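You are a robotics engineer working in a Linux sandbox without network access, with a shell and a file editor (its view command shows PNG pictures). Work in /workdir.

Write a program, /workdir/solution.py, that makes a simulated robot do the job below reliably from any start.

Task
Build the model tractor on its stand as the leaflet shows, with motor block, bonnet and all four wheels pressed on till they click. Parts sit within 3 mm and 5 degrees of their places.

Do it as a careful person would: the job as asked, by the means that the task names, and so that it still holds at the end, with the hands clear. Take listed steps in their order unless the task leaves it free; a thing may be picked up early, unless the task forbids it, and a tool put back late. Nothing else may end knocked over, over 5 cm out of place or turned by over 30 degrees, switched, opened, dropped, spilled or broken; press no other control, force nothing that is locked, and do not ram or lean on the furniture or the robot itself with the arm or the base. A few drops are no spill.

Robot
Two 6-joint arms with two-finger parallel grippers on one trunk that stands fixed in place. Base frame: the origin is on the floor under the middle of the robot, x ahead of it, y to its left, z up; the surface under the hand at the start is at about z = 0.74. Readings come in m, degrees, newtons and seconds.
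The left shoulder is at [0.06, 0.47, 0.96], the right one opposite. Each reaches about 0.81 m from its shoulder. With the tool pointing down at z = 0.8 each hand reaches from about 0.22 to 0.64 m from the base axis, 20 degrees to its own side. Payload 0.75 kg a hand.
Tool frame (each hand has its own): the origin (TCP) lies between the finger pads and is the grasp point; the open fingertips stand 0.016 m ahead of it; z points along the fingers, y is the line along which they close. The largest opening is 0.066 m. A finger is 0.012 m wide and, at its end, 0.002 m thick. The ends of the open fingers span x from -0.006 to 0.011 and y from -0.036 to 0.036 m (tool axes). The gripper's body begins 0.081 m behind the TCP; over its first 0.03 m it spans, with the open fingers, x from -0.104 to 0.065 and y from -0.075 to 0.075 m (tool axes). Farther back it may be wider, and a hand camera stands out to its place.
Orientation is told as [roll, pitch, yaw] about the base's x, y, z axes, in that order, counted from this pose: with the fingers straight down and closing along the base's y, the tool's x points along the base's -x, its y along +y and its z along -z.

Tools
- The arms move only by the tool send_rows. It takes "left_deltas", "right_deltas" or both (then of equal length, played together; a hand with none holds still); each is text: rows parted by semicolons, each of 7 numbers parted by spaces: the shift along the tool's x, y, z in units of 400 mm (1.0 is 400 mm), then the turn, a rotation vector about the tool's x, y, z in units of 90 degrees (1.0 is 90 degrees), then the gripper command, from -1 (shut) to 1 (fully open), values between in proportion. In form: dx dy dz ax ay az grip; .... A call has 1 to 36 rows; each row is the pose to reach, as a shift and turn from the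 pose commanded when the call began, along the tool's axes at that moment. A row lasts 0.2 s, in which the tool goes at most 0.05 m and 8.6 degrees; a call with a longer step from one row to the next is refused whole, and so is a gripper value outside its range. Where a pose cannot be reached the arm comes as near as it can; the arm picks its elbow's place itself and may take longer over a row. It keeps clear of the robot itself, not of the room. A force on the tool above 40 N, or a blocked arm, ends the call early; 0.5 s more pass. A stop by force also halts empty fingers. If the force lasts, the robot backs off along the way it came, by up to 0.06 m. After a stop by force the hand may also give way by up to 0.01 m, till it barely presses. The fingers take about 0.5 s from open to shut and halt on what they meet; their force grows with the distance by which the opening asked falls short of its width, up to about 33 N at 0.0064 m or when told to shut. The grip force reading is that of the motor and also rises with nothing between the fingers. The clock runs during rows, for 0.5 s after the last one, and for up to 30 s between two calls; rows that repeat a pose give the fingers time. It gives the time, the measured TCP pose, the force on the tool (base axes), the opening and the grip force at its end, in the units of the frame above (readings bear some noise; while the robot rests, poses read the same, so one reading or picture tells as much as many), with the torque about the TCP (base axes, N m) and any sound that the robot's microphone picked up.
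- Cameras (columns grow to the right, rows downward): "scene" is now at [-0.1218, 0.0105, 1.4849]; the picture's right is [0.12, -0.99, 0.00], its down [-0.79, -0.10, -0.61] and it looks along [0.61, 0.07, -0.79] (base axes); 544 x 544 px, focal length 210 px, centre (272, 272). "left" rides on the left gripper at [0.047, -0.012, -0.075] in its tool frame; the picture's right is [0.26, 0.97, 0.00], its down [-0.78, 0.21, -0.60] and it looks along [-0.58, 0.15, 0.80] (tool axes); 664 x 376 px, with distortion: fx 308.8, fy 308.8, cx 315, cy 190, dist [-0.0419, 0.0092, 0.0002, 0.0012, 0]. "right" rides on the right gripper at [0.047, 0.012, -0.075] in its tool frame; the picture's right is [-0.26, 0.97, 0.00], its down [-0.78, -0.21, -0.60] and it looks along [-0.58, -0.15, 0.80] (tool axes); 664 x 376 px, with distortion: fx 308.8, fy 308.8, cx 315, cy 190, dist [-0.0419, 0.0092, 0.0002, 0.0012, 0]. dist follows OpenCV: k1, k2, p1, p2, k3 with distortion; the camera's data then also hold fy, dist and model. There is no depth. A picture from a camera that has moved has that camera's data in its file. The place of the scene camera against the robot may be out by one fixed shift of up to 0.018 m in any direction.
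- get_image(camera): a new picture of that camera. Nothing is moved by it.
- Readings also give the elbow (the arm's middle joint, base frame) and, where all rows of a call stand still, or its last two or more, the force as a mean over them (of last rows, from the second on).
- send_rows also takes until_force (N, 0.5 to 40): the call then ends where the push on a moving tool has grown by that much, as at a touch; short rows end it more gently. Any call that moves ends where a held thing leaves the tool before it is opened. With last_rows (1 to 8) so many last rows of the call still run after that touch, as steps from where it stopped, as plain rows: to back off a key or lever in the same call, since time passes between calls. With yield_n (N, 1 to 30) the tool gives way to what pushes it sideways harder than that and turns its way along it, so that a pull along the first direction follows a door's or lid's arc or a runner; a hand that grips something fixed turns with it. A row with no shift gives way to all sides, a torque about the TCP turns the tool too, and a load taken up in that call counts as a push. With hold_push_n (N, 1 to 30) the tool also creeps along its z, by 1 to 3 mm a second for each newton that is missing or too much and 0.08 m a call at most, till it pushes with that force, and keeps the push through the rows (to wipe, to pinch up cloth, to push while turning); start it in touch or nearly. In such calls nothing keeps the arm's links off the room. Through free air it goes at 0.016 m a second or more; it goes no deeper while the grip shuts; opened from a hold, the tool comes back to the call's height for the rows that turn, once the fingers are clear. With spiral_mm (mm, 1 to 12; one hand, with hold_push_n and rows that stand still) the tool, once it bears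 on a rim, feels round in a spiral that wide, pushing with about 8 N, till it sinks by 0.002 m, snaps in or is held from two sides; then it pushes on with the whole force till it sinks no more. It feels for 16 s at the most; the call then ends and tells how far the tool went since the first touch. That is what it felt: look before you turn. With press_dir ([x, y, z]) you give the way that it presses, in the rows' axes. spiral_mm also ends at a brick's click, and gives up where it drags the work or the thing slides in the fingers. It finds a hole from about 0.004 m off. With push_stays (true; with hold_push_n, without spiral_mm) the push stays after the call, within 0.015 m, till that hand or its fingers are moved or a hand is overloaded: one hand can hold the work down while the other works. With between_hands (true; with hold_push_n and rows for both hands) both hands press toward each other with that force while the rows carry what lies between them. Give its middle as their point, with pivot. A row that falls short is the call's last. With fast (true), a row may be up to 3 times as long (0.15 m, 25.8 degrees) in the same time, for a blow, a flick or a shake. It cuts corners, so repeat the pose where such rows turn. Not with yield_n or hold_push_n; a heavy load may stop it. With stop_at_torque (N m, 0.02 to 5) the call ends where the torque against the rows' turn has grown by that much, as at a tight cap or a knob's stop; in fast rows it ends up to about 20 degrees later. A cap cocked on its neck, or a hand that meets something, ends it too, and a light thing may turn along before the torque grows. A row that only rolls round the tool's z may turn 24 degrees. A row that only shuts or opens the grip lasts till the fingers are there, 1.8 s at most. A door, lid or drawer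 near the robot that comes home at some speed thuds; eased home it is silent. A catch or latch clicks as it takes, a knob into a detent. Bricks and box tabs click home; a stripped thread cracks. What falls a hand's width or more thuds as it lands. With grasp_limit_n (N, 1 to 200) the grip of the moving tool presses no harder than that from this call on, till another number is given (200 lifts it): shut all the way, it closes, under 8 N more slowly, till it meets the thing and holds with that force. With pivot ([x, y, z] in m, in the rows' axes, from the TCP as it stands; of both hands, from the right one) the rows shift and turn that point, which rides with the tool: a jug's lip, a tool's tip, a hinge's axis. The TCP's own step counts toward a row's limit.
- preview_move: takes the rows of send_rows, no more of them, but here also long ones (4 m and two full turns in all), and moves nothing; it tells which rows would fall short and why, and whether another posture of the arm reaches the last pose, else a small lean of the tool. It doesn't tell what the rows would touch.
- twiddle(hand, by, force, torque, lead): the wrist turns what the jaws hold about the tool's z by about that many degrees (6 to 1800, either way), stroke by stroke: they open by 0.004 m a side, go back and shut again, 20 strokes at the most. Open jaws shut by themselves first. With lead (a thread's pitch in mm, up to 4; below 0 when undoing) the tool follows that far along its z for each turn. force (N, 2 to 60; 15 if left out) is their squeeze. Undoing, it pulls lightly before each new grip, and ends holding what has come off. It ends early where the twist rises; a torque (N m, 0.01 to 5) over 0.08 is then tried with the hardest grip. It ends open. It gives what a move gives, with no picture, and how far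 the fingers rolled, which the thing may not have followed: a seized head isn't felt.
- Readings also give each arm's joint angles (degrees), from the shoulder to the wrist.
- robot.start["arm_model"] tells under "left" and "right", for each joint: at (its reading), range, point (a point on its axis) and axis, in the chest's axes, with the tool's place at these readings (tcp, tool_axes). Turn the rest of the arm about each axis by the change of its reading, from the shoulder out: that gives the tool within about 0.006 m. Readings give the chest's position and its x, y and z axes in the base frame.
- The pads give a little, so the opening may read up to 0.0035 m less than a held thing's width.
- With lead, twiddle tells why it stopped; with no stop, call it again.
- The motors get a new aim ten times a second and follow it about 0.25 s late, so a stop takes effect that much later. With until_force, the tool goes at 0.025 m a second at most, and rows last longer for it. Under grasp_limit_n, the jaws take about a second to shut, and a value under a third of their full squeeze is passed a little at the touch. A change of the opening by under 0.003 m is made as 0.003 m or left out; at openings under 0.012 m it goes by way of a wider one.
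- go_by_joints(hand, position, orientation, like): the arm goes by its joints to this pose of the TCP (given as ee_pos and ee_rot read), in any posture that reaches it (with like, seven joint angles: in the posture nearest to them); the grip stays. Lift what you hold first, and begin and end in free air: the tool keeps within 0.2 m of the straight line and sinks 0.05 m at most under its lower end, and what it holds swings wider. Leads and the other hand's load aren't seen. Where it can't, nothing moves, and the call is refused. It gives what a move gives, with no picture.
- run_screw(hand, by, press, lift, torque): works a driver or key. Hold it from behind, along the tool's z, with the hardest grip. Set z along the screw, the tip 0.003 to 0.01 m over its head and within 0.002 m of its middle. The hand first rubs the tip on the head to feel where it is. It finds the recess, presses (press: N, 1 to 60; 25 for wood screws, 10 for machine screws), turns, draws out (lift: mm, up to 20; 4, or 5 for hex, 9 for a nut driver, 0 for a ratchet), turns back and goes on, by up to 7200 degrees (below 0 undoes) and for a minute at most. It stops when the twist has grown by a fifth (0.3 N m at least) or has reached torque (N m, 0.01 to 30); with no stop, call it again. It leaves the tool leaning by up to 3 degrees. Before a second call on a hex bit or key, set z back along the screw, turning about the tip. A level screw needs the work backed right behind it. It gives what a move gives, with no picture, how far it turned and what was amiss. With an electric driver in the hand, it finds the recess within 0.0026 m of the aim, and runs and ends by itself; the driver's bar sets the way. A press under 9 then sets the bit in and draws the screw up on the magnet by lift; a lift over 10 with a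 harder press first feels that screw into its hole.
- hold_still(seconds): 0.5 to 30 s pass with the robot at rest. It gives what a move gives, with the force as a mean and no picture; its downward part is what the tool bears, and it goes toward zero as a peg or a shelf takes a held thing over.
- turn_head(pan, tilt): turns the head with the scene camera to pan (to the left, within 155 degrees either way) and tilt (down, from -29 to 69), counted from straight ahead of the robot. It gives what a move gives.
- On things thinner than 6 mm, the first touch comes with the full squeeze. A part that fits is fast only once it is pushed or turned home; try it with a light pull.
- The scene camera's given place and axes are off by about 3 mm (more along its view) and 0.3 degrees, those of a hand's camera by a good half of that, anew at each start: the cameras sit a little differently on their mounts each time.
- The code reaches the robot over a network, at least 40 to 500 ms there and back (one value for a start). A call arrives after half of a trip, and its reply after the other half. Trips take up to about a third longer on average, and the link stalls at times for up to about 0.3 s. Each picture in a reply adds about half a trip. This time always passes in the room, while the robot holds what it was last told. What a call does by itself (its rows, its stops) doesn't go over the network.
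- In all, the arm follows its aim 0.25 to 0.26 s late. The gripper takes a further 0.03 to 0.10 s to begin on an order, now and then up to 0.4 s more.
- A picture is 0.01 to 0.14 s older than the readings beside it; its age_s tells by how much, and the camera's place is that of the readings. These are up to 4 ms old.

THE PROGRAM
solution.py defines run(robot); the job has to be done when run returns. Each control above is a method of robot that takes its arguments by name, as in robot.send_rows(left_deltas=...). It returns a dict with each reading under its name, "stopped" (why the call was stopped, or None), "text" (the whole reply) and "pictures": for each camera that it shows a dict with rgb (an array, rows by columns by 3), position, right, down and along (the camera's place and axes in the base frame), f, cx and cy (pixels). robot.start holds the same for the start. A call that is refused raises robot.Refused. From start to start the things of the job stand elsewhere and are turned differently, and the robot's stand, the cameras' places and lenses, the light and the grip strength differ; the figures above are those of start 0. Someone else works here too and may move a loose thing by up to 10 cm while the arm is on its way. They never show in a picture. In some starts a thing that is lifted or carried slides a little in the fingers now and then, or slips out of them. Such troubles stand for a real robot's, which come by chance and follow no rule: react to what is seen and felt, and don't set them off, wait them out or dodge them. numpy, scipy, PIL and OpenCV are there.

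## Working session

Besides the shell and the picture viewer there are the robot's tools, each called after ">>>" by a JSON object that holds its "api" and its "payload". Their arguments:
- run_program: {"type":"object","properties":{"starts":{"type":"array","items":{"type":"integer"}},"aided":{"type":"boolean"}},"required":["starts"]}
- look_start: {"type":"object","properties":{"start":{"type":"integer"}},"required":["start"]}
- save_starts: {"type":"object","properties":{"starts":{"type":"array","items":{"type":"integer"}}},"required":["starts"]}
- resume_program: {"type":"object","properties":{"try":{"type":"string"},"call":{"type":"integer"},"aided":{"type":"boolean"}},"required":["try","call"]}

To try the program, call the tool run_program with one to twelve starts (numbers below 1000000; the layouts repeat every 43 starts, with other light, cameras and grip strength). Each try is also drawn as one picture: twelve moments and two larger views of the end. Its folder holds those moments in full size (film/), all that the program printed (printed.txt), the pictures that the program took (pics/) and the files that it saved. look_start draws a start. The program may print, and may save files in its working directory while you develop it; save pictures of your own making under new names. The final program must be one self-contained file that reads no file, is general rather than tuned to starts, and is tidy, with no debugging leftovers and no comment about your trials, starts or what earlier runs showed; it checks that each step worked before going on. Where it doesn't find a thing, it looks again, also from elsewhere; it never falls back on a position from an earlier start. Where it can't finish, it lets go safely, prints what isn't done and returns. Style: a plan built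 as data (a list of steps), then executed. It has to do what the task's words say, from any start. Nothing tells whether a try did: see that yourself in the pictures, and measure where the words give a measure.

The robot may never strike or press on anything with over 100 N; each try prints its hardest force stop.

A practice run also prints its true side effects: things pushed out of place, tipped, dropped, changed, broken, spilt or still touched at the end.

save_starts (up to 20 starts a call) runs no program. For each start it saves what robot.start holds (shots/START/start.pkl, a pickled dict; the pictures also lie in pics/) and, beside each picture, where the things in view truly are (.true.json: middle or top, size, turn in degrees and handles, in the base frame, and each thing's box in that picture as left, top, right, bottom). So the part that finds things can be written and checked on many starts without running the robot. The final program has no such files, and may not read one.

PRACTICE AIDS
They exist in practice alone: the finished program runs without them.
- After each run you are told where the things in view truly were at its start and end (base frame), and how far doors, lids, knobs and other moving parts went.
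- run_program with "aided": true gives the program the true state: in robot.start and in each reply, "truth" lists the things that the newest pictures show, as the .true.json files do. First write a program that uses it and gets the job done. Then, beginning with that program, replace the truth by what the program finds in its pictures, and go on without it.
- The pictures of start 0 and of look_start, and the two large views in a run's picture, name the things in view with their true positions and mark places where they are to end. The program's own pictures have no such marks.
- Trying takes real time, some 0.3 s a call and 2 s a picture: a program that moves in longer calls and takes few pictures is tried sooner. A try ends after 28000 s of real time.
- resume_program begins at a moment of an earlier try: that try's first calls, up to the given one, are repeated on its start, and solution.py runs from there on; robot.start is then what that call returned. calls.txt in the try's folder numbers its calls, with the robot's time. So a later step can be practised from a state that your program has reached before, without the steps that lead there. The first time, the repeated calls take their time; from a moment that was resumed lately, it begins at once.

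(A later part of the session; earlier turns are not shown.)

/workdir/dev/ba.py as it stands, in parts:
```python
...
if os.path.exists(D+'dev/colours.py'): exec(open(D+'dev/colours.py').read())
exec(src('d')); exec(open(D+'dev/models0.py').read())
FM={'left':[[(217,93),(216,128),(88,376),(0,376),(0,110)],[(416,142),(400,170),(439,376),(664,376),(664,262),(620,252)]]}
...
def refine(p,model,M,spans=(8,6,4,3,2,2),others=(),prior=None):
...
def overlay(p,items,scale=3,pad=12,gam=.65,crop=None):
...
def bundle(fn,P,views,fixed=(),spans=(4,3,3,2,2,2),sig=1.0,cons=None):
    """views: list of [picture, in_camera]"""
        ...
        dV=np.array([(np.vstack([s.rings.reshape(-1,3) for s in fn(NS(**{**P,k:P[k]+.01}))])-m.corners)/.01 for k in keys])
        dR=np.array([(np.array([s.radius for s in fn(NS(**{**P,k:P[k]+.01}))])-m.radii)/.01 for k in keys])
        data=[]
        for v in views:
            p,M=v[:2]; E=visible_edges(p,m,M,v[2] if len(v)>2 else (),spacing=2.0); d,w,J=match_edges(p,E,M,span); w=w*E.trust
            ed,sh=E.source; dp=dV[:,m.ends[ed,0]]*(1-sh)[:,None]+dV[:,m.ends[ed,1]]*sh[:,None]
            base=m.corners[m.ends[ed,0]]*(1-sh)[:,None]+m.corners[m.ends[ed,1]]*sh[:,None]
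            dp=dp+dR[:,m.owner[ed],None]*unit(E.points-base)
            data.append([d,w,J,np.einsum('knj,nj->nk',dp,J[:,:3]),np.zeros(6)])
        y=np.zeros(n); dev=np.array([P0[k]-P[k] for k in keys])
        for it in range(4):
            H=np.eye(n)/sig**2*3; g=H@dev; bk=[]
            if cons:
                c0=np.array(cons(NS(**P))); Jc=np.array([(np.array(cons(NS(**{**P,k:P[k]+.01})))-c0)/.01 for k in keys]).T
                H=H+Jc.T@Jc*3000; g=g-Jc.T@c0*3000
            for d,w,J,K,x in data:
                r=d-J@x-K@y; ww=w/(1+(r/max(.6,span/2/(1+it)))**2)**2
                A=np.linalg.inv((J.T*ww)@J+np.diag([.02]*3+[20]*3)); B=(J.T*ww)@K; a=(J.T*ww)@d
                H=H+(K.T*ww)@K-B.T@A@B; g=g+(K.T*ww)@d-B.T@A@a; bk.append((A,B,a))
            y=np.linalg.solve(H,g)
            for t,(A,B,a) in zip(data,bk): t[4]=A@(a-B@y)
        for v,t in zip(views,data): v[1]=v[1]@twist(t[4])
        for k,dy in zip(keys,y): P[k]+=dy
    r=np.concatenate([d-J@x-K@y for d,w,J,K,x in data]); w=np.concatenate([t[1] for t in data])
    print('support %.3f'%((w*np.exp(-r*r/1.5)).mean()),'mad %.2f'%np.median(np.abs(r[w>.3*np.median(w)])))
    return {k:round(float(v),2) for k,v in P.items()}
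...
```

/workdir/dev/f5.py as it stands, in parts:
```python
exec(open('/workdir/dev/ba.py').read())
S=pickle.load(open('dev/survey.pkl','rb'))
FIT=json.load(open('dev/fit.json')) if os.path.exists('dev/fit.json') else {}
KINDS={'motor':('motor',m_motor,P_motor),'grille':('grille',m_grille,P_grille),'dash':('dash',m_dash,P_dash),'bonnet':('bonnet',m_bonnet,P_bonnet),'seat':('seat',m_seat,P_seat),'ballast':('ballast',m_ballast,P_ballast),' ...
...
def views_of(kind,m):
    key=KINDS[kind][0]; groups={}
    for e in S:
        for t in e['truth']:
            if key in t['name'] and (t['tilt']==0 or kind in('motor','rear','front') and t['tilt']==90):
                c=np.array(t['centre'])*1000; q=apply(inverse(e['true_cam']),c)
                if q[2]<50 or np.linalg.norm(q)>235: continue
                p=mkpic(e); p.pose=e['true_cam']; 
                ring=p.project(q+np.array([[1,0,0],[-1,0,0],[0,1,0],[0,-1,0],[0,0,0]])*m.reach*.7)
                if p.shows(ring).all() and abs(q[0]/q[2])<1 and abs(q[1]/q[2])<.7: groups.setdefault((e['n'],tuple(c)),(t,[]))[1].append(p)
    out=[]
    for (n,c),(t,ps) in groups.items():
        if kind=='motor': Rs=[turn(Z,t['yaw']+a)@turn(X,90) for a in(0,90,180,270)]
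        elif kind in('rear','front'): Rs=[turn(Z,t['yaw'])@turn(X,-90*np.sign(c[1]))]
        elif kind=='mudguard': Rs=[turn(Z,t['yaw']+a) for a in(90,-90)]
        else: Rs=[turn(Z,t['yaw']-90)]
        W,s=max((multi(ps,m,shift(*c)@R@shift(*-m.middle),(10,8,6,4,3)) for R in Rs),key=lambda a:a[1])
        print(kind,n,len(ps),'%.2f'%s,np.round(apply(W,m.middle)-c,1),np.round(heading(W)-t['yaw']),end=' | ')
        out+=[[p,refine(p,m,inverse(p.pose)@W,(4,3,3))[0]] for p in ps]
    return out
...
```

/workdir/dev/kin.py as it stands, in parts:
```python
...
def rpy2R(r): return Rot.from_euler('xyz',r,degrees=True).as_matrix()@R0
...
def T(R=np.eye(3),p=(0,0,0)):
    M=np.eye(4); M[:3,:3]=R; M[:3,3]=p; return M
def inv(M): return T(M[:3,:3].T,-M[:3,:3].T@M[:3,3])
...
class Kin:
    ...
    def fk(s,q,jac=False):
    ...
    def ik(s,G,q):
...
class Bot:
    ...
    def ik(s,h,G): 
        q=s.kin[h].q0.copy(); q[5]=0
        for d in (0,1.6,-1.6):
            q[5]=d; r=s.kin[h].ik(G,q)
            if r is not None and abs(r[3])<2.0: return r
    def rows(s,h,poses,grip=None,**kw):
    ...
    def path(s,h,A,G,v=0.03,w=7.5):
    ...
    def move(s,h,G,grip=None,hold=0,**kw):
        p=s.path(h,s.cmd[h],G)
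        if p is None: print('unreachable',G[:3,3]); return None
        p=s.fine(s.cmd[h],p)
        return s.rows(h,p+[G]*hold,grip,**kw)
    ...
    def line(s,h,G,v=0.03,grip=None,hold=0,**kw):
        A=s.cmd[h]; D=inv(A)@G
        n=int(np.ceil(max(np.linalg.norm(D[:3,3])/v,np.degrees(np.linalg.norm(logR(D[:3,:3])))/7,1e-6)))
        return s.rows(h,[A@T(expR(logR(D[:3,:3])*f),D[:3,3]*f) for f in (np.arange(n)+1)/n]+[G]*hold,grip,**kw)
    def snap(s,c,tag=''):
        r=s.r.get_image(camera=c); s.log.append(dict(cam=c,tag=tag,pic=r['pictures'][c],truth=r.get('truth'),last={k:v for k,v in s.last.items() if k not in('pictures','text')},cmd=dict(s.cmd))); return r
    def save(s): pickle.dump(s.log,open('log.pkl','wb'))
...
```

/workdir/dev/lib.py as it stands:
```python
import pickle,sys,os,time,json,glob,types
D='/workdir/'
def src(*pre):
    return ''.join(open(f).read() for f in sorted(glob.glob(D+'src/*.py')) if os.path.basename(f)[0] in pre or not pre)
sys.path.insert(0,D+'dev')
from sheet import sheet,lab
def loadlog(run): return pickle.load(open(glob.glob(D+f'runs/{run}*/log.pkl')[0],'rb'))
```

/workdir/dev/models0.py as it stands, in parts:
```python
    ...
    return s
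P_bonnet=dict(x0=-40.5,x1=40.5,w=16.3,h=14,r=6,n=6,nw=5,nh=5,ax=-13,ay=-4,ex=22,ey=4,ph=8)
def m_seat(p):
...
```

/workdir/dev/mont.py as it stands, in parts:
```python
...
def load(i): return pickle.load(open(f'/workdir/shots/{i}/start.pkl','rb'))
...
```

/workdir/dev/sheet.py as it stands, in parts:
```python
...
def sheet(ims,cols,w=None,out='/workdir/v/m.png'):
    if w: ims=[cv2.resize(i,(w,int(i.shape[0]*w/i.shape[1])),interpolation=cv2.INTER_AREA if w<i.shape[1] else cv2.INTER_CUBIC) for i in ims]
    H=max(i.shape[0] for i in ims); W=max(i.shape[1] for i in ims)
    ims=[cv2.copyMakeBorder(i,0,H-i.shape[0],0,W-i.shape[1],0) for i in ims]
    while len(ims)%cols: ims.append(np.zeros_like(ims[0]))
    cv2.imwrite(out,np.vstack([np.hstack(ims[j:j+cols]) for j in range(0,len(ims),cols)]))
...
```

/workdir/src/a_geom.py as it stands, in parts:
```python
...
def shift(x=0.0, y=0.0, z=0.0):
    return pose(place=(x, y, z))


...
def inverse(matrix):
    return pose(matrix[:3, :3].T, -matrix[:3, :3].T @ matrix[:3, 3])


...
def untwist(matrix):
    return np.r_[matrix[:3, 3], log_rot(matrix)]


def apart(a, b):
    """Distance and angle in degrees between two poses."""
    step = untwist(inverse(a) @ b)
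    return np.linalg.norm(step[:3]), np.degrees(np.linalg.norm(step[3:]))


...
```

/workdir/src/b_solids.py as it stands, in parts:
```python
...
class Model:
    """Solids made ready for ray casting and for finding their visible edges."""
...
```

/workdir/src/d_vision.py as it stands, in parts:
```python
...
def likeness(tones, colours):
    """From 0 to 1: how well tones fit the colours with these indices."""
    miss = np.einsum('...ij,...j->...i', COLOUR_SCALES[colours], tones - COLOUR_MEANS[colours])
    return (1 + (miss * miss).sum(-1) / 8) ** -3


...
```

```bash
cd /workdir; cat > src/c0_colours.py <<'E'
# ---------------------------------------------------------------- what the things look like

# Log brightness, log red over green and log green over blue against the table's white: mean and spread of each.
COLOURS = {
    'blue': (-0.75, 0.45, -0.09, 0.06, -0.26, 0.07),
    'frame': (-0.75, 0.50, 0.00, 0.035, -0.05, 0.045),
    'black': (-1.35, 0.45, 0.04, 0.07, 0.00, 0.08),
    'steel': (-0.60, 0.60, 0.02, 0.15, 0.00, 0.12),
    'teal': (-0.85, 0.45, -0.85, 0.33, -0.05, 0.09),
    'grey': (-0.55, 0.40, 0.03, 0.045, 0.00, 0.07),
    'cream': (-0.35, 0.40, 0.10, 0.05, 0.25, 0.08),
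    'yellow': (-0.60, 0.45, 0.29, 0.10, 0.90, 0.25),
    'brown': (-1.05, 0.40, 0.50, 0.12, 0.27, 0.11),
    'red': (-0.85, 0.35, 0.85, 0.18, 0.55, 0.20),
    'copper': (-1.00, 0.50, 0.55, 0.20, 0.45, 0.25),
    'orange': (-0.60, 0.40, 0.50, 0.20, 0.65, 0.30),
    'bars': (-1.10, 0.70, 0.12, 0.10, 0.20, 0.18),
    'pipe': (-0.70, 0.35, 0.06, 0.07, 0.07, 0.11),
    'table': (-0.05, 0.35, 0.00, 0.025, 0.00, 0.035),
    'wood': (-0.18, 0.35, 0.15, 0.035, 0.24, 0.055),
}
COLOUR_NAMES = list(COLOURS)
COLOUR_MEANS = np.array(list(COLOURS.values()), np.float32)[:, 0::2]
COLOUR_SPREADS = np.array(list(COLOURS.values()), np.float32)[:, 1::2]


E
python3 - <<'E'
import re
s=open('src/d_vision.py').read()
s=s.replace("miss = np.einsum('...ij,...j->...i', COLOUR_SCALES[colours], tones - COLOUR_MEANS[colours])","miss = (tones - COLOUR_MEANS[colours]) / COLOUR_SPREADS[colours]")
open('src/d_vision.py','w').write(s)
s=open('dev/ba.py').read()
s=re.sub(r"COLOUR_NAMES=.*\nCOLOUR_MEANS.*\nif os.path.*\n","exec(open(D+'src/c0_colours.py').read())\n",s)
s=s.replace("data.append([d,w,J,np.einsum('knj,nj->nk',dp,J[:,:3]),np.zeros(6)])","data.append([d,w,J,np.einsum('knj,nj->nk',dp,J[:,:3]),np.zeros(6)]); anch.append(untwist(inverse(M)@p.anchor) if hasattr(p,'anchor') else None)")
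s=s.replace("        data=[]\n","        data=[]; anch=[]\n")
s=s.replace("""            for d,w,J,K,x in data:
                r=d-J@x-K@y;""","""            for (d,w,J,K,x),an in zip(data,anch):
                Pm=np.diag([.02]*3+[20]*3) if an is None else np.diag([.4]*3+[3000]*3)
                r=d-J@x-K@y;""")
s=s.replace("A=np.linalg.inv((J.T*ww)@J+np.diag([.02]*3+[20]*3)); B=(J.T*ww)@K; a=(J.T*ww)@d","A=np.linalg.inv((J.T*ww)@J+Pm); B=(J.T*ww)@K; a=(J.T*ww)@d+(0 if an is None else Pm@an)")
open('dev/ba.py','w').write(s)
s=open('dev/models0.py').read()
s=s.replace("'tyre'","'black'").replace("ax=-13,ay=-4,ex=22,ey=4","ax=-15,ay=-3,ex=19,ey=3")
open('dev/models0.py','w').write(s)
E
cat > dev/f7.py <<'E'
exec(open('/workdir/dev/f5.py').read().split("if __name__")[0])
FIXED={'motor':('x0','r'),'grille':('x0','r'),'dash':('x1','r'),'bonnet':('x0',),'seat':('bx0','br'),'ballast':('r',),'mudguard':('y0','r'),'rear':(),'front':()}
def best_of(p,m,M,n=6):
    c=shift(*m.middle); out=[]
    for k in range(n):
        N=M.copy(); N[:2,3]+=np.random.randn(2)*2*(k>0)
        N=refine(p,m,N,(8,6,4,3,2)); out.append((N[1]-max(0,apart(N[0]@c,M@c)[1]-3)*.02-max(0,apart(N[0]@c,M@c)[0]-4)*.02,N[0]))
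    return max(out,key=lambda a:a[0])
ims=[]
for kind in sys.argv[1].split(','):
    _,fn,P=KINDS[kind]; P={**P,**FIT.get(kind,{})}
    for rep in range(2):
        m=Model(fn(NS(**P)))
        import io,contextlib
        with contextlib.redirect_stdout(io.StringIO()): v=views_of(kind,m)
        for a in v: a.append(best_of(a[0],m,a[0].anchor)); a[1]=a[2][1]
        med=np.median([a[2][0] for a in v]); v=[a[:2] for a in v if a[2][0]>.7*med]
        P=bundle(fn,P,v,fixed=FIXED.get(kind,()),spans=(5,4,3,3,2,2),sig=1.5)
    print(kind,len(v),' '.join(f'{k}={x}' for k,x in P.items())); FIT[kind]=P; m=Model(fn(NS(**P)))
    v.sort(key=lambda a:a[1][2,3]); pickle.dump([(a[0].e['id'],a[1]) for a in v],open(f'dev/views_{kind}.pkl','wb'))
    ims+=[lab(overlay(v[i][0],[(m,v[i][1])],320),v[i][0].e['id'][2:]) for i in np.linspace(0,min(len(v)-1,9),int(sys.argv[2])).astype(int)]
json.dump(FIT,open('dev/fit.json','w')); sheet(ims,6)
E
sed -i 's/        out+=\[\[p,refine/        for p in ps: p.anchor=inverse(p.pose)@W\n        out+=[[p,refine/' dev/f5.py
time OMP_NUM_THREADS=1 python3 dev/f7.py motor,grille,dash,bonnet,seat,ballast,mudguard,roll,steering,exhaust,air,rear,front 2 | grep -v support
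```

```text
motor 3 x0=-29.0 x1=28.52 w=11.84 h=21.81 r=1.2 hx0=-26.72 hx1=26.59 hw=9.71 hh=29.61 pf=14.94 pb=-15.55 pfr=2.97 pbr=1.58 ph=8.1 sf=18.06 sb=-17.8 sfr=4.06 sbr=2.66 m0=-20.92 m1=20.59 my=11.8 mz=19.06 mr=2.12 mz1=25.17 mr2=1.52 k0=-23.89 k1=-8.2 ky=11.17 kz=7.04 kr=2.97 cx=15.71 cy=11.3 c0=3.09 c1=12.4 cr=2.71
grille 12 x0=-7.5 x1=8.27 w=15.06 h=29.72 r=1.2 bt=0.93 bw=11.83 b0=3.24 b1=27.21 l0=2.6 ly=18.26 lz=21.02 lr0=0.64 lr1=3.31 lr2=3.6 l1=5.87
dash 9 x0=-8.76 x1=11.0 w=14.8 h=29.97 r=1.8 gw=11.94 g0=17.17 g1=26.84 cx=-3.76 a=12.65 cr0=4.17 cr=4.1 cl=6.09 pr=2.39 ph=8.6 fx=5.69 fy=-8.74 fr=1.94 fh=1.6
bonnet 6 x0=-40.5 x1=41.58 w=15.62 h=12.27 r=5.58 n=6.44 nw=4.02 nh=5.82 ax=-16.11 ay=-4.43 ex=19.22 ey=3.65 ph=8.0
seat 11 bx0=-11.0 bx1=11.9 bw=7.9 z0=12.48 br=0.8 x0=-12.73 x1=13.67 w=14.93 z1=18.61 r=2.56 t=2.46 kw=13.79 kh=16.87 kr=1.92 kx=-11.93 kz=17.91 ka=0.88
ballast 17 l=8.8 t=2.26 h=17.56 r=0.6 w=16.91 cl=8.18 ch=16.07
mudguard 21 l=13.92 y0=-7.0 y1=7.7 h=14.07 r=1.0 y2=7.71 y3=25.19 R=48.13 t=-0.08 cz=-13.61 a=25.02 fl=12.72 fz=-0.93 ly=16.17 lr=1.92 lh=1.73
roll 17 l=5.04 w=19.1 h=10.81 y0=16.14 z1=33.93 y1=21.19 z2=46.55 z3=76.78 c=6.18 r=2.81
steering 21 R=14.81 z=15.42 r=1.52 hr=4.85 hr2=4.99 hh=11.67
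exhaust 7 r=6.17 h=27.4 h1=30.89 r1=2.52 h2=47.4
air 17 r=5.83 h=15.13 r1=7.82 h1=20.33 r2=7.93 h2=21.0 r3=5.5 h3=22.0
rear 30 r0=38.26 b=4.59 R=42.18 w=20.83 rim=26.87 rim2=27.04 hz=-0.31 hr=2.96
front 12 r0=21.01 b=2.06 R=24.14 w=12.6 rim=15.45 rim2=15.52 hz=-0.39 hr=2.96
real	2m39.400s
user	2m34.932s
sys	0m0.706s
```

View /workdir/v/m.png

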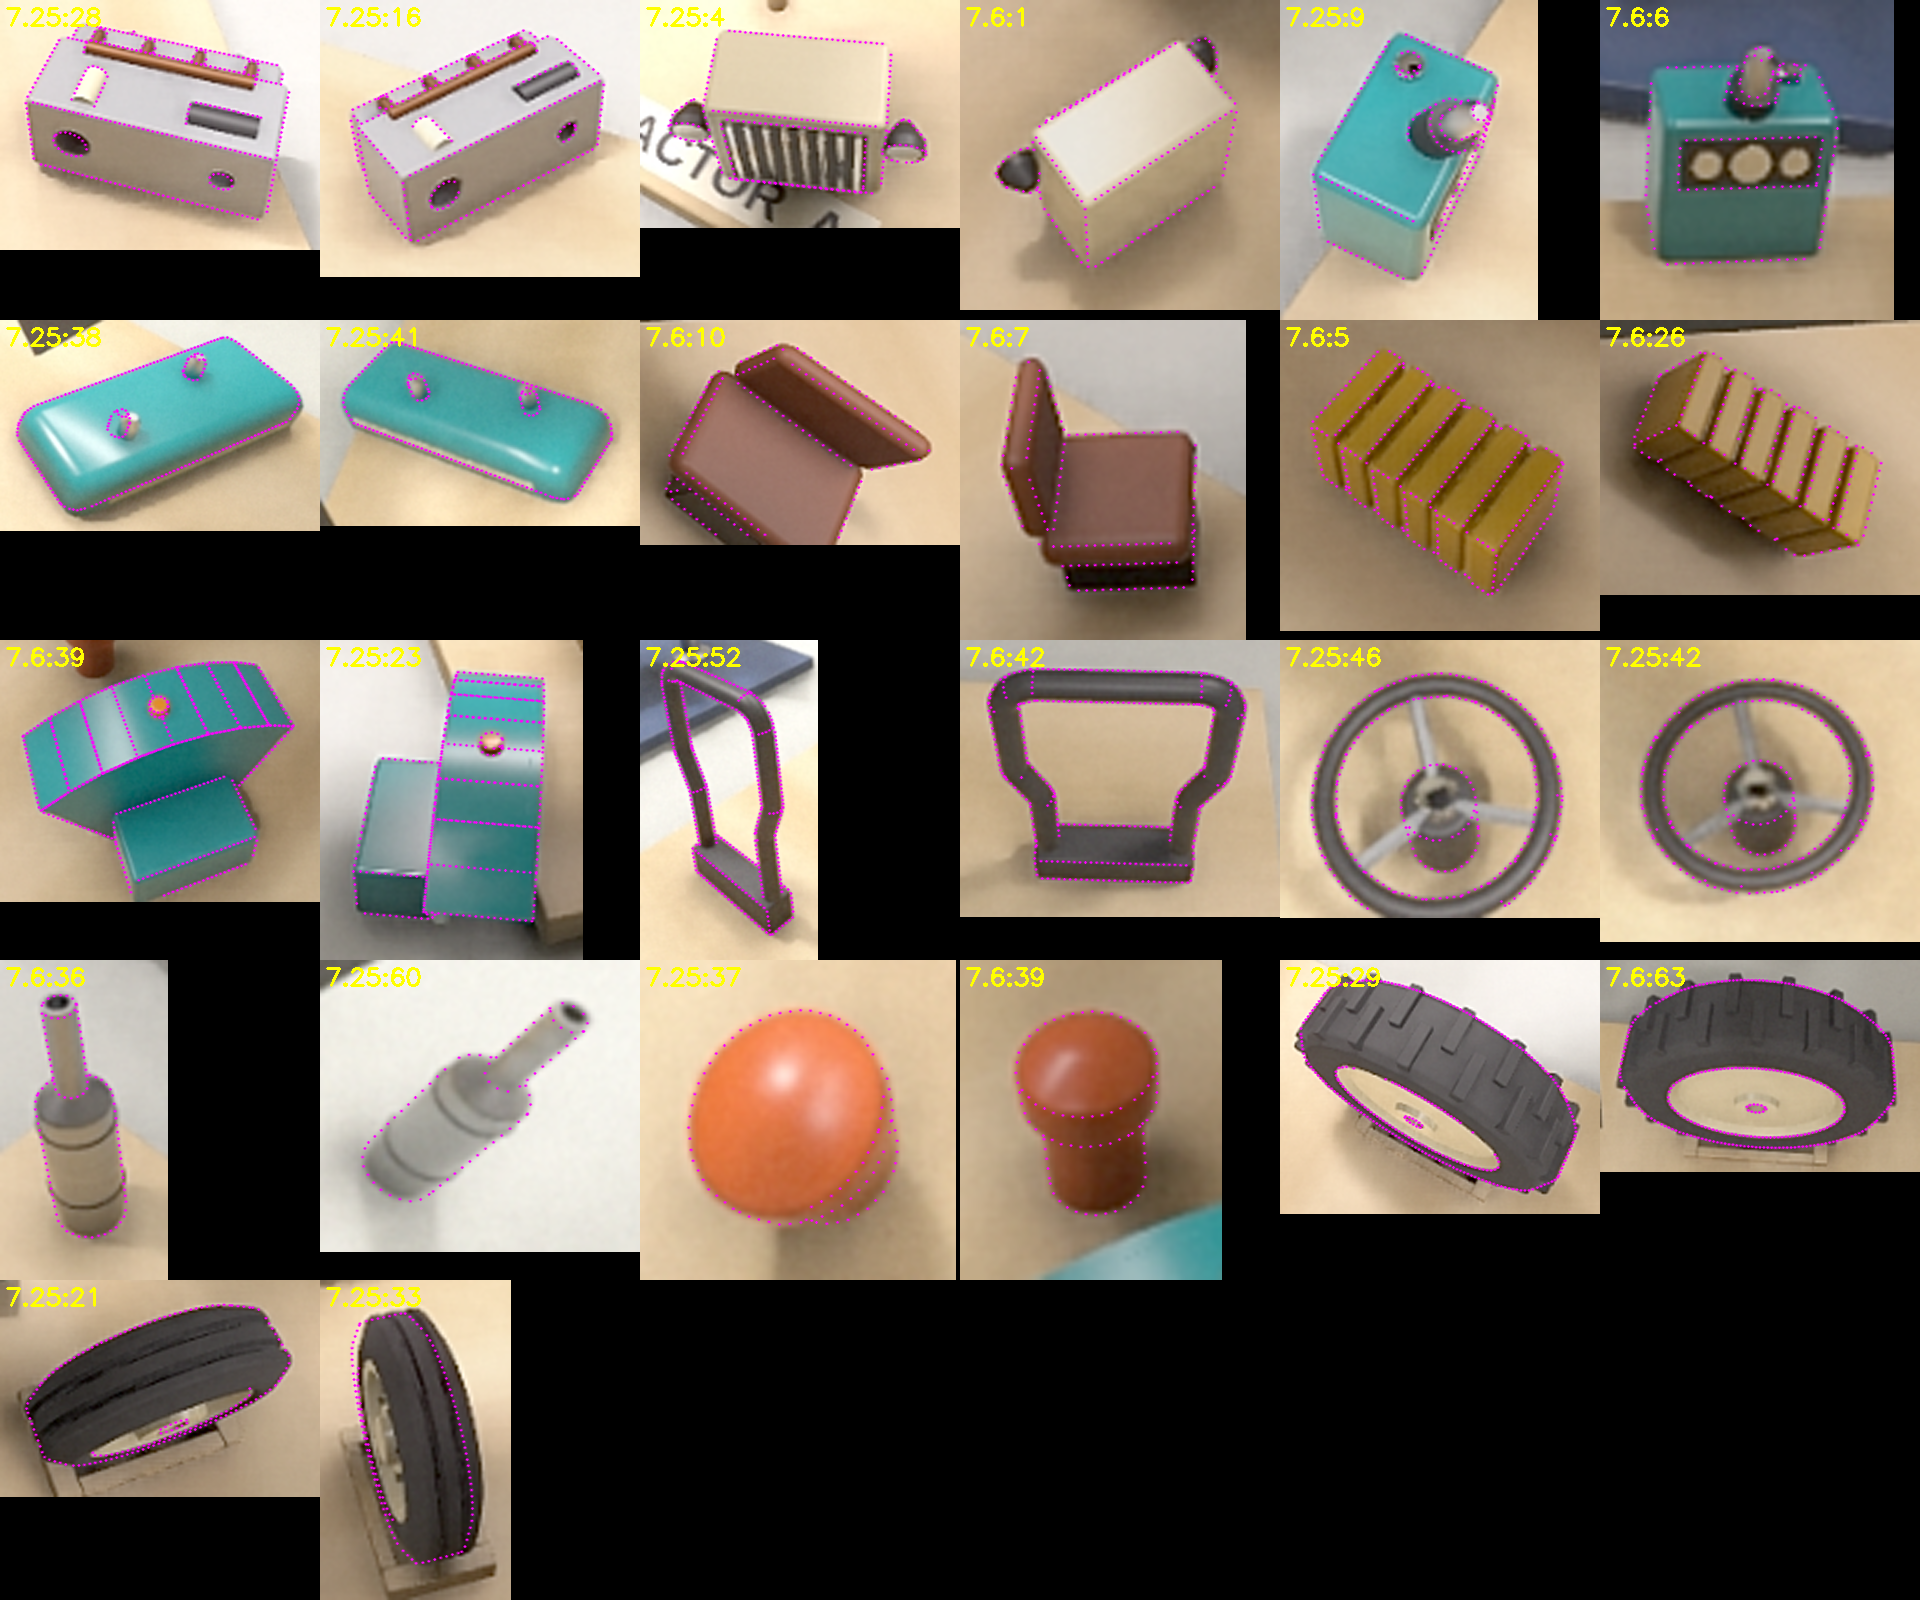

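```bash
cd /workdir
cat > dev/e4.py <<'E'
def run(robot):
    b=Bot(robot); b.verbose=False; rec=[]
    def note(tag,h): rec.append((tag,h,b.cmd[h].copy(),{k:v for k,v in b.last.items() if k not in('pictures','truth')}))
    park={'left':T(rpy2R([0,0,40]),[0.3,0.33,1.0]),'right':T(rpy2R([0,0,-40]),[0.3,-0.33,1.0])}
    for h in park: b.move(h,park[h])
    for h,G in (('left',T(rpy2R([0,-15,0]),[0.40,0.05,0.89])),('right',T(rpy2R([0,0,0]),[0.4,-0.28,0.88]))):
        b.move(h,G); q=b.ik(h,G)
        for a in list(range(0,16))+list(range(14,-16,-1))+list(range(-14,4)):
            b.rows(h,[b.kin[h].fk(q+np.radians(a*np.array([.04,.12,-.06,.08,.08,.08])))]); note('hyst',h)
        b.move(h,park[h])
    h='left'
    b.move('left',T(rpy2R([0,0,0]),[0.33,0.1,0.93]))
    for yaw in (0,90,45):
        b.move('left',T(rpy2R([0,0,yaw]),[0.33,0.1,0.93]))
        for z,pitch in ((0.93,-45),(0.9,-60)):
            b.move('right',T(Rot.from_euler('z',90,degrees=True).as_matrix()@rpy2R([0,pitch,0]),[0.33,-0.07,z])); b.snap('right',('finger',yaw))
    for g in (.5,0,-.3,-.6,-1):
        b.line('left',b.cmd['left'],grip=g,hold=3); b.snap('left',('gap',g)); note('gap','left')
    b.snap('right',('finger',45))
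    b.move('right',park['right'])
    b.move('left',T(rpy2R([0,0,0]),[0.36,0.16,0.85]))
    b.line('left',T(rpy2R([0,0,0]),[0.36,0.16,0.785]),v=.01); note('press',h)
    for i in range(22):
        b.line('left',T(rpy2R([0,0,0]),[0.36,0.16,0.782-.003*i]),v=.01); note('press',h)
        if b.last['stopped'] or b.last['left_ft_force'][2]>25: break
    b.snap('left','press')
    b.line('left',T(rpy2R([0,0,0]),[0.36,0.16,0.80]),v=.01); note('up',h)
    b.line('left',T(rpy2R([0,0,0]),[0.36,0.16,0.79]),v=.01); note('up',h)
    b.line('left',T(rpy2R([0,0,0]),[0.36,0.16,0.73]),v=.004,until_force=5); note('until',h)
    b.rows('left',[b.cmd['left']]); note('same',h)
    b.rows('left',[b.cmd['left']]*15,hold_push_n=15); note('push',h)
    b.rows('left',[b.cmd['left']]); note('same',h)
    b.line('left',T(b.cmd['left'][:3,:3],b.cmd['left'][:3,3]+[0,0,.06]),v=.01); note('up',h)
    pickle.dump(rec,open('rec.pkl','wb')); b.save()
E
cat dev/kin.py dev/e4.py > solution.py
```

```text
(no output)
```

>>> {"api": "run_program", "payload": {"starts": [25]}}

```text
start 25: the program ran to its end; ended at 185 s after 185 calls; force stops 0; side effects: none; picture: runs/008_start25/film.png
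truly, at the start (base frame, m): tractor chassis on its stand middle [0.392, 0.035, 0.784], turned -91.0 degrees; radiator grille middle [0.319, 0.269, 0.764], turned -66.0 degrees; dash and fuel tank middle [0.502, 0.168, 0.771], turned 8.0 degrees; steering wheel middle [0.503, -0.169, 0.757], turned 151.0 degrees; exhaust stack middle [0.633, -0.122, 0.764], turned -180.0 degrees; air cleaner middle [0.476, -0.213, 0.76], turned 73.0 degrees; brown tractor seat middle [0.4, 0.206, 0.766], turned -75.0 degrees; roll bar middle [0.353, -0.132, 0.789], turned -90.0 degrees; front ballast middle [0.49, 0.255, 0.758], turned 15.0 degrees; mudguard middle [0.315, 0.427, 0.757], turned -109.0 degrees; mudguard middle [0.491, -0.383, 0.751], turned -97.0 degrees; grey motor block middle [0.57, 0.302, 0.763], turned 61.0 degrees; teal bonnet middle [0.555, -0.24, 0.76], turned -112.0 degrees; rear tractor wheel middle [0.459, 0.381, 0.791], turned 3.0 degrees; front tractor wheel middle [0.354, 0.373, 0.773], turned 3.0 degrees; rear tractor wheel middle [0.463, -0.311, 0.791], turned 5.0 degrees
truly, at the end (base frame, m): tractor chassis on its stand middle [0.392, 0.035, 0.784], turned -91.0 degrees; radiator grille middle [0.319, 0.268, 0.764], turned -66.0 degrees; dash and fuel tank middle [0.503, 0.168, 0.771], turned 8.0 degrees; steering wheel middle [0.503, -0.169, 0.757], turned 151.0 degrees; exhaust stack middle [0.633, -0.122, 0.764], turned -180.0 degrees; air cleaner middle [0.476, -0.213, 0.76], turned 73.0 degrees; brown tractor seat middle [0.4, 0.205, 0.766], turned -75.0 degrees; roll bar middle [0.353, -0.132, 0.789], turned -90.0 degrees; front ballast middle [0.491, 0.254, 0.758], turned 15.0 degrees; mudguard middle [0.491, -0.383, 0.751], turned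 -97.0 degrees; grey motor block middle [0.571, 0.302, 0.763], turned 61.0 degrees; teal bonnet middle [0.555, -0.24, 0.76], turned -112.0 degrees; rear tractor wheel middle [0.459, 0.38, 0.791], turned 3.0 degrees; rear tractor wheel middle [0.463, -0.311, 0.791], turned 5.0 degrees; front tractor wheel middle [0.358, -0.307, 0.773], turned 3.0 degrees; motor board middle [0.447, 0.289, 0.748], turned -88.0 degrees
```

```bash
cd /workdir; cat > dev/h1.py <<'E'
import sys; sys.path.insert(0,'dev')
from kin import *
np.set_printoptions(precision=2,suppress=True,linewidth=170,sign=' ',floatmode='fixed')
rec=pickle.load(open('runs/008_start25/rec.pkl','rb')); st=pickle.load(open('shots/25/start.pkl','rb'))
A={'left':[],'right':[]}
for i,(tag,h,cmd,l) in enumerate(rec):
    K=Kin(st['arm_model'][h],np.array(st['chest position'])); q=np.radians(np.array(l[h+'_joint angles'])[[0,1,3,4,5,6]])
    P=T(rpy2R(l[h+'_ee_rot']),l[h+'_ee_pos']); qc=K.ik(cmd,q); qa=K.ik(P,q); J=K.fk(qa,True)[1]
    tau=J.T@np.r_[l[h+'_ft_force'],l[h+'_wrist_torque']]
    if tag=='hyst': A[h].append((np.degrees(qc-qa),tau))
    if tag=='hyst' and (h=='left' and i%2==0): print(i,np.degrees(qc-qa),tau)
    elif tag not in('hyst','gap'): print(tag,'%.0f'%(cmd[2,3]*1000),P[:3,3]*1000,np.degrees(qc-qa),tau,l[h+'_ft_force'],l['stopped'] or '')
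    elif tag=='gap': print(l['left_finger_gap'],l['left_finger_force'],end='; ')
for h in A:
    e,t=np.array(A[h]).transpose(1,0,2); print(h,'range',e.min(0),e.max(0),'\n K',np.array([np.polyfit(e[:,j],t[:,j],1) for j in range(6)]).T)
print([l['text'][-900:].split('head pan')[-1] for t,h,c,l in rec if t in('until','push')], rec[-4][3].keys())
E
python3 dev/h1.py
```

```text
0 [-0.22  0.29 -0.03 -0.01 -0.48 -0.34] [ 0.30  0.65  2.55  0.43  1.87  0.05]
2 [-0.12  0.15  0.05 -0.07 -0.18 -0.21] [-0.34  0.30  2.79  0.06  2.07 -0.02]
4 [-0.04  0.33  0.02  0.02  0.06  0.08] [-0.33 -0.46  1.22 -0.06  1.09 -0.02]
6 [ 0.03  0.53 -0.11  0.11 -0.00  0.25] [-0.09 -0.29  0.99  0.00  0.90 -0.03]
8 [ 0.04  0.21 -0.11  0.29 -0.21 -0.04] [-0.06  0.83  2.98  0.21  2.01 -0.02]
10 [ 0.10  0.23 -0.09  0.28 -0.10  0.05] [ 0.30  0.09  0.86  0.13  0.68 -0.03]
12 [ 0.12  0.39 -0.14  0.25 -0.01  0.33] [-0.27 -0.65  1.28 -0.07  1.35 -0.05]
14 [ 0.05  0.54 -0.37  0.46  0.07 -0.20] [-0.47  0.11  1.78 -0.07  1.27 -0.01]
16 [-0.07  0.33 -0.24  0.24 -0.11 -0.25] [-0.30  0.69  2.44  0.04  1.57 -0.04]
18 [-0.10  0.13 -0.14  0.02 -0.40 -0.23] [-0.21  1.07  2.45  0.12  1.40  0.00]
20 [-0.19 -0.17  0.03 -0.03 -0.30 -0.16] [ 0.16 -0.18  0.43  0.20  0.47  0.04]
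22 [-0.09 -0.35  0.11 -0.22 -0.42 -0.02] [-0.33 -0.18  0.17 -0.03  0.19  0.04]
24 [ 0.03 -0.59  0.07 -0.39  0.03  0.27] [-0.25 -0.51 -2.49 -0.25 -1.69  0.02]
26 [-0.05 -0.81  0.22  0.02 -0.08 -0.03] [ 0.16 -0.48 -2.51 -0.10 -1.71  0.04]
28 [-0.11 -1.02  0.31 -0.14 -0.23 -0.17] [ 0.78  0.88 -0.41  0.32 -0.81  0.04]
30 [-0.01 -1.27  0.48 -0.28 -0.06  0.14] [ 0.37  0.08 -3.05 -0.14 -2.41  0.01]
32 [-0.04 -1.49  0.59 -0.00 -0.33 -0.16] [ 0.40  0.34 -2.67 -0.03 -2.20  0.02]
34 [-0.13 -1.49  0.51 -0.13 -0.17  0.05] [ 0.37 -0.11 -3.17 -0.17 -2.42 -0.01]
36 [-0.11 -1.63  0.49 -0.27 -0.31  0.17] [ 1.02  1.29 -0.93  0.23 -1.46 -0.04]
38 [-0.05 -1.61  0.62 -0.02 -0.42  0.11] [ 0.63 -0.26 -3.20 -0.01 -2.38  0.04]
40 [-0.07 -1.73  0.65 -0.15 -0.46  0.01] [ 0.31  1.06 -1.27  0.01 -1.54  0.00]
42 [-0.10 -1.46  0.46  0.11 -0.09 -0.25] [ 0.34 -0.02 -3.16 -0.20 -2.43 -0.02]
44 [-0.10 -1.63  0.51 -0.07 -0.24 -0.33] [ 0.58  0.75 -1.51  0.01 -1.64  0.01]
46 [ 0.02 -1.35  0.39 -0.03 -0.08  0.20] [ 0.60  0.68 -2.09 -0.02 -1.87 -0.00]
48 [ 0.14 -1.04  0.02  0.09 -0.05 -0.11] [-0.13  1.00 -0.28  0.01 -0.67  0.01]
50 [ 0.11 -0.77 -0.08  0.02 -0.01 -0.04] [-0.11  1.58  1.31  0.08  0.29  0.00]
52 [ 0.15 -0.48 -0.21  0.11  0.23  0.22] [ 0.35  0.24 -0.66 -0.01 -0.54 -0.04]
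54 [ 0.20 -0.32  0.03  0.05 -0.18  0.32] [-0.10  1.04  1.25  0.02  0.56 -0.04]
56 [ 0.13 -0.05 -0.04  0.06 -0.08  0.12] [-0.61  0.91  2.53 -0.03  1.61 -0.04]
58 [ 0.16  0.14  0.18  0.07 -0.23  0.17] [-0.52  0.19  1.47 -0.12  1.13 -0.07]
60 [ 0.09  0.35  0.04  0.24 -0.03  0.26] [-0.42 -0.24  1.04 -0.09  1.09 -0.03]
62 [ 0.03  0.22 -0.01  0.24 -0.27  0.00] [-0.51  0.56  2.51 -0.01  1.91  0.00]
0.0501 0.1; 0.033 0.1; 0.0231 0.1; 0.0129 0.1; 0.0 25.9; press 785 [ 361.90  156.00  790.00] [-0.19  0.37  0.55  0.02 -0.22 -0.30] [ 0.02 -1.57 -1.12  0.13 -0.09  0.06] [0.7, -1.0, 3.5] 
press 782 [ 361.60  156.30  787.70] [-0.19  0.46  0.57  0.02 -0.47 -0.30] [-0.50 -1.58 -0.87 -0.08  0.09  0.07] [1.0, 0.4, 3.9] 
press 779 [ 361.90  156.00  784.70] [-0.22  0.44  0.61  0.11 -0.42 -0.40] [-0.16 -1.59 -1.29  0.06 -0.20  0.05] [1.4, -1.1, 3.3] 
press 776 [ 361.90  155.80  781.70] [-0.24  0.42  0.64  0.12 -0.43 -0.42] [-0.15 -1.47 -1.12  0.02 -0.11  0.04] [1.2, -0.9, 3.2] 
press 773 [ 362.00  156.00  778.60] [-0.22  0.43  0.61  0.12 -0.41 -0.39] [ 0.06 -0.96 -0.68  0.10 -0.02  0.06] [0.4, -0.8, 2.2] 
press 770 [ 362.10  155.80  775.50] [-0.19  0.43  0.59  0.02 -0.31 -0.30] [-0.20 -1.77 -1.55 -0.04 -0.33  0.03] [1.9, -1.4, 3.4] 
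press 767 [ 361.90  156.10  772.40] [-0.18  0.41  0.61  0.02 -0.45 -0.29] [ 0.08 -1.29 -0.87  0.12 -0.04  0.07] [0.4, -0.9, 2.9] 
press 764 [ 362.00  156.10  770.10] [-0.17  0.56  0.49  0.02 -0.35 -0.29] [ 0.17 -1.59 -1.28  0.15 -0.18  0.06] [0.9, -1.7, 3.3] 
press 761 [ 361.90  156.20  766.50] [-0.21  0.48  0.51  0.12 -0.35 -0.39] [ 0.03 -1.55 -0.83  0.10  0.10  0.06] [0.2, -0.5, 3.8] 
press 758 [ 362.00  156.10  766.40] [-0.14  0.84  0.54 -0.08 -0.75  0.02] [ 0.08 -3.05  0.51 -0.04  1.50 -0.06] [-4.2, 4.3, 10.4] 
press 755 [ 362.20  156.10  766.20] [-0.12  1.27  0.44 -0.08 -0.93  0.14] [ 0.16 -6.63 -1.72  0.01  1.32 -0.09] [-3.1, 3.0, 18.3] 
press 752 [ 362.30  156.00  766.10] [-0.12  1.64  0.47 -0.08 -1.33  0.14] [ 0.19 -7.51 -1.07  0.02  2.07 -0.09] [-5.5, 5.4, 22.0] 
press 749 [ 362.40  155.90  766.00] [-0.12  2.01  0.49 -0.08 -1.72  0.24] [  0.50 -10.02  -1.47   0.12   2.65  -0.10] [-7.8, 6.8, 29.1] 
up 800 [ 358.00  161.90  790.70] [ 0.02 -1.26  0.05 -0.11  0.16  0.20] [ 0.30  1.92  0.03  0.11 -0.77  0.01] [1.5, -2.6, -6.0] 
up 790 [ 359.90  159.70  790.90] [ 0.03  0.02  0.19 -0.19 -0.35  0.25] [ 0.15 -0.20 -0.32 -0.02 -0.01 -0.04] [0.5, -0.9, 0.5] 
until 730 [ 362.30  157.20  766.70] [-0.01  4.81  0.11 -0.08 -4.28  0.15] [-0.28 -0.67  0.34 -0.04  0.34  0.02] [-1.2, 2.1, 2.3] stopped in row 10 (left hand): the force on the tool changed by as much as was asked; the commanded pose now lies on the row's line, as far along as the tool got
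same 730 [ 362.30  157.10  766.70] [-0.02  4.80  0.13 -0.08 -4.29  0.14] [ 0.28 -0.13  0.53  0.16  0.32  0.01] [-1.9, 1.0, 1.0] 
push 730 [ 363.80  155.70  766.50] [-0.04  4.73  0.21  0.03 -3.81  0.14] [ 0.10 -5.45  0.24  0.11  2.10  0.00] [-6.4, 6.3, 17.3] 
same 730 [ 363.90  155.60  766.50] [-0.04  4.71  0.25  0.03 -3.83  0.14] [ 0.09 -6.07 -0.13  0.04  2.04 -0.05] [-6.2, 6.3, 18.6] 
up 790 [ 358.10  162.30  805.10] [ 0.00  1.85  0.28  0.08 -2.91  0.06] [-0.16  1.90  0.88 -0.04 -0.22  0.01] [0.4, 0.1, -4.9] 
left range [-0.22 -1.83 -0.44 -0.42 -0.57 -0.34] [ 0.20  0.54  0.73  0.52  0.23  0.35] 
 K [[-1.64 -0.22 -5.17 -0.02  0.86 -0.07]
 [ 0.04  0.33  0.89  0.03  0.13 -0.01]]
right range [-0.33 -1.02 -0.41 -0.94 -0.41 -0.35] [ 0.20  0.59  0.43 -0.21  0.49  0.65] 
 K [[-0.50 -0.11 -5.49 -0.34  1.09 -0.08]
 [ 0.04  0.24  0.00 -0.13 -0.06  0.04]]
[" [0.3623, 0.1572, 0.7667]\nleft_ee_rot: [-0.5, -0.4, -0.1]\nleft_ft_force: [-1.2, 2.1, 2.3]\nleft_wrist_torque: [-0.12, -0.05, 0.02]\nleft_finger_gap: 0.0\nleft_finger_force: 25.3\nleft_joint angles: [45.9, 34.1, 0.0, 99.9, 0.2, 45.4, 45.7]\nleft_elbow: [0.2109, 0.3141, 1.1751]\nright_ee_pos: [0.2994, -0.3287, 0.9992]\nright_ee_rot: [0.0, 0.5, -39.7]\nright_ft_force: [1.3, 0.5, 0.1]\nright_wrist_torque: [-0.04, 0.16, -0.01]\nright_finger_gap: 0.066\nright_finger_force: 0.2\nright_joint angles: [30.2, -13.8, 0.0, 116.7, 0.5, 77.4, 69.8]\nright_elbow: [0.0481, -0.4769, 1.266]\nleft joints allow a turn about the tool's z of: [220.0, -130.0]\nchest position: [0.0, 0.0001, 0.9598]\nchest axes: [[1.0, 0.0, 0.0001], [0.0, 1.0, 0.0], [-0.0001, 0.0, 1.0]]\nstopped in row 10 (left hand): the force on the tool changed by as much as was asked; the commanded pose now lies on the row's line, as far along as the tool got", "time_s: 182.5\nleft_ee_pos: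 [0.3638, 0.1557, 0.7665]\nleft_ee_rot: [-0.8, -0.8, -0.2]\nleft_ft_force: [-6.4, 6.3, 17.3]\nleft_mean force: [-5.59, 6.07, 16.76]\nleft_wrist_torque: [0.19, 0.34, 0.0]\nleft_finger_gap: 0.0\nleft_finger_force: 25.8\nleft_joint angles: [46.0, 34.2, 0.0, 99.9, 0.1, 44.8, 45.6]\nleft_elbow: [0.2109, 0.313, 1.175]\nright_ee_pos: [0.2994, -0.3287, 0.9991]\nright_ee_rot: [0.0, 0.5, -39.7]\nright_ft_force: [0.9, 0.3, 0.7]\nright_mean force: [1.18, 0.52, 0.65]\nright_wrist_torque: [-0.04, 0.17, -0.02]\nright_finger_gap: 0.066\nright_finger_force: 0.0\nright_joint angles: [30.2, -13.9, 0.0, 116.7, 0.5, 77.4, 69.8]\nright_elbow: [0.0481, -0.4769, 1.266]\nleft joints allow a turn about the tool's z of: [220.0, -130.0]\nchest position: [-0.0002, 0.0001, 0.9598]\nchest axes: [[1.0, 0.0, 0.0003], [0.0, 1.0, 0.0], [-0.0003, 0.0, 1.0]]"] dict_keys(['stopped', 'text', 'time_s', 'left_ee_pos', 'left_ee_rot', 'left_ft_force', 'left_mean force', 'left_wrist_torque', 'left_finger_gap', 'left_finger_force', 'left_joint angles', 'left_elbow', 'right_ee_pos', 'right_ee_rot', 'right_ft_force', 'right_mean force', 'right_wrist_torque', 'right_finger_gap', 'right_finger_force', 'right_joint angles', 'right_elbow', "left joints allow a turn about the tool's z of", 'chest position', 'chest axes'])
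```

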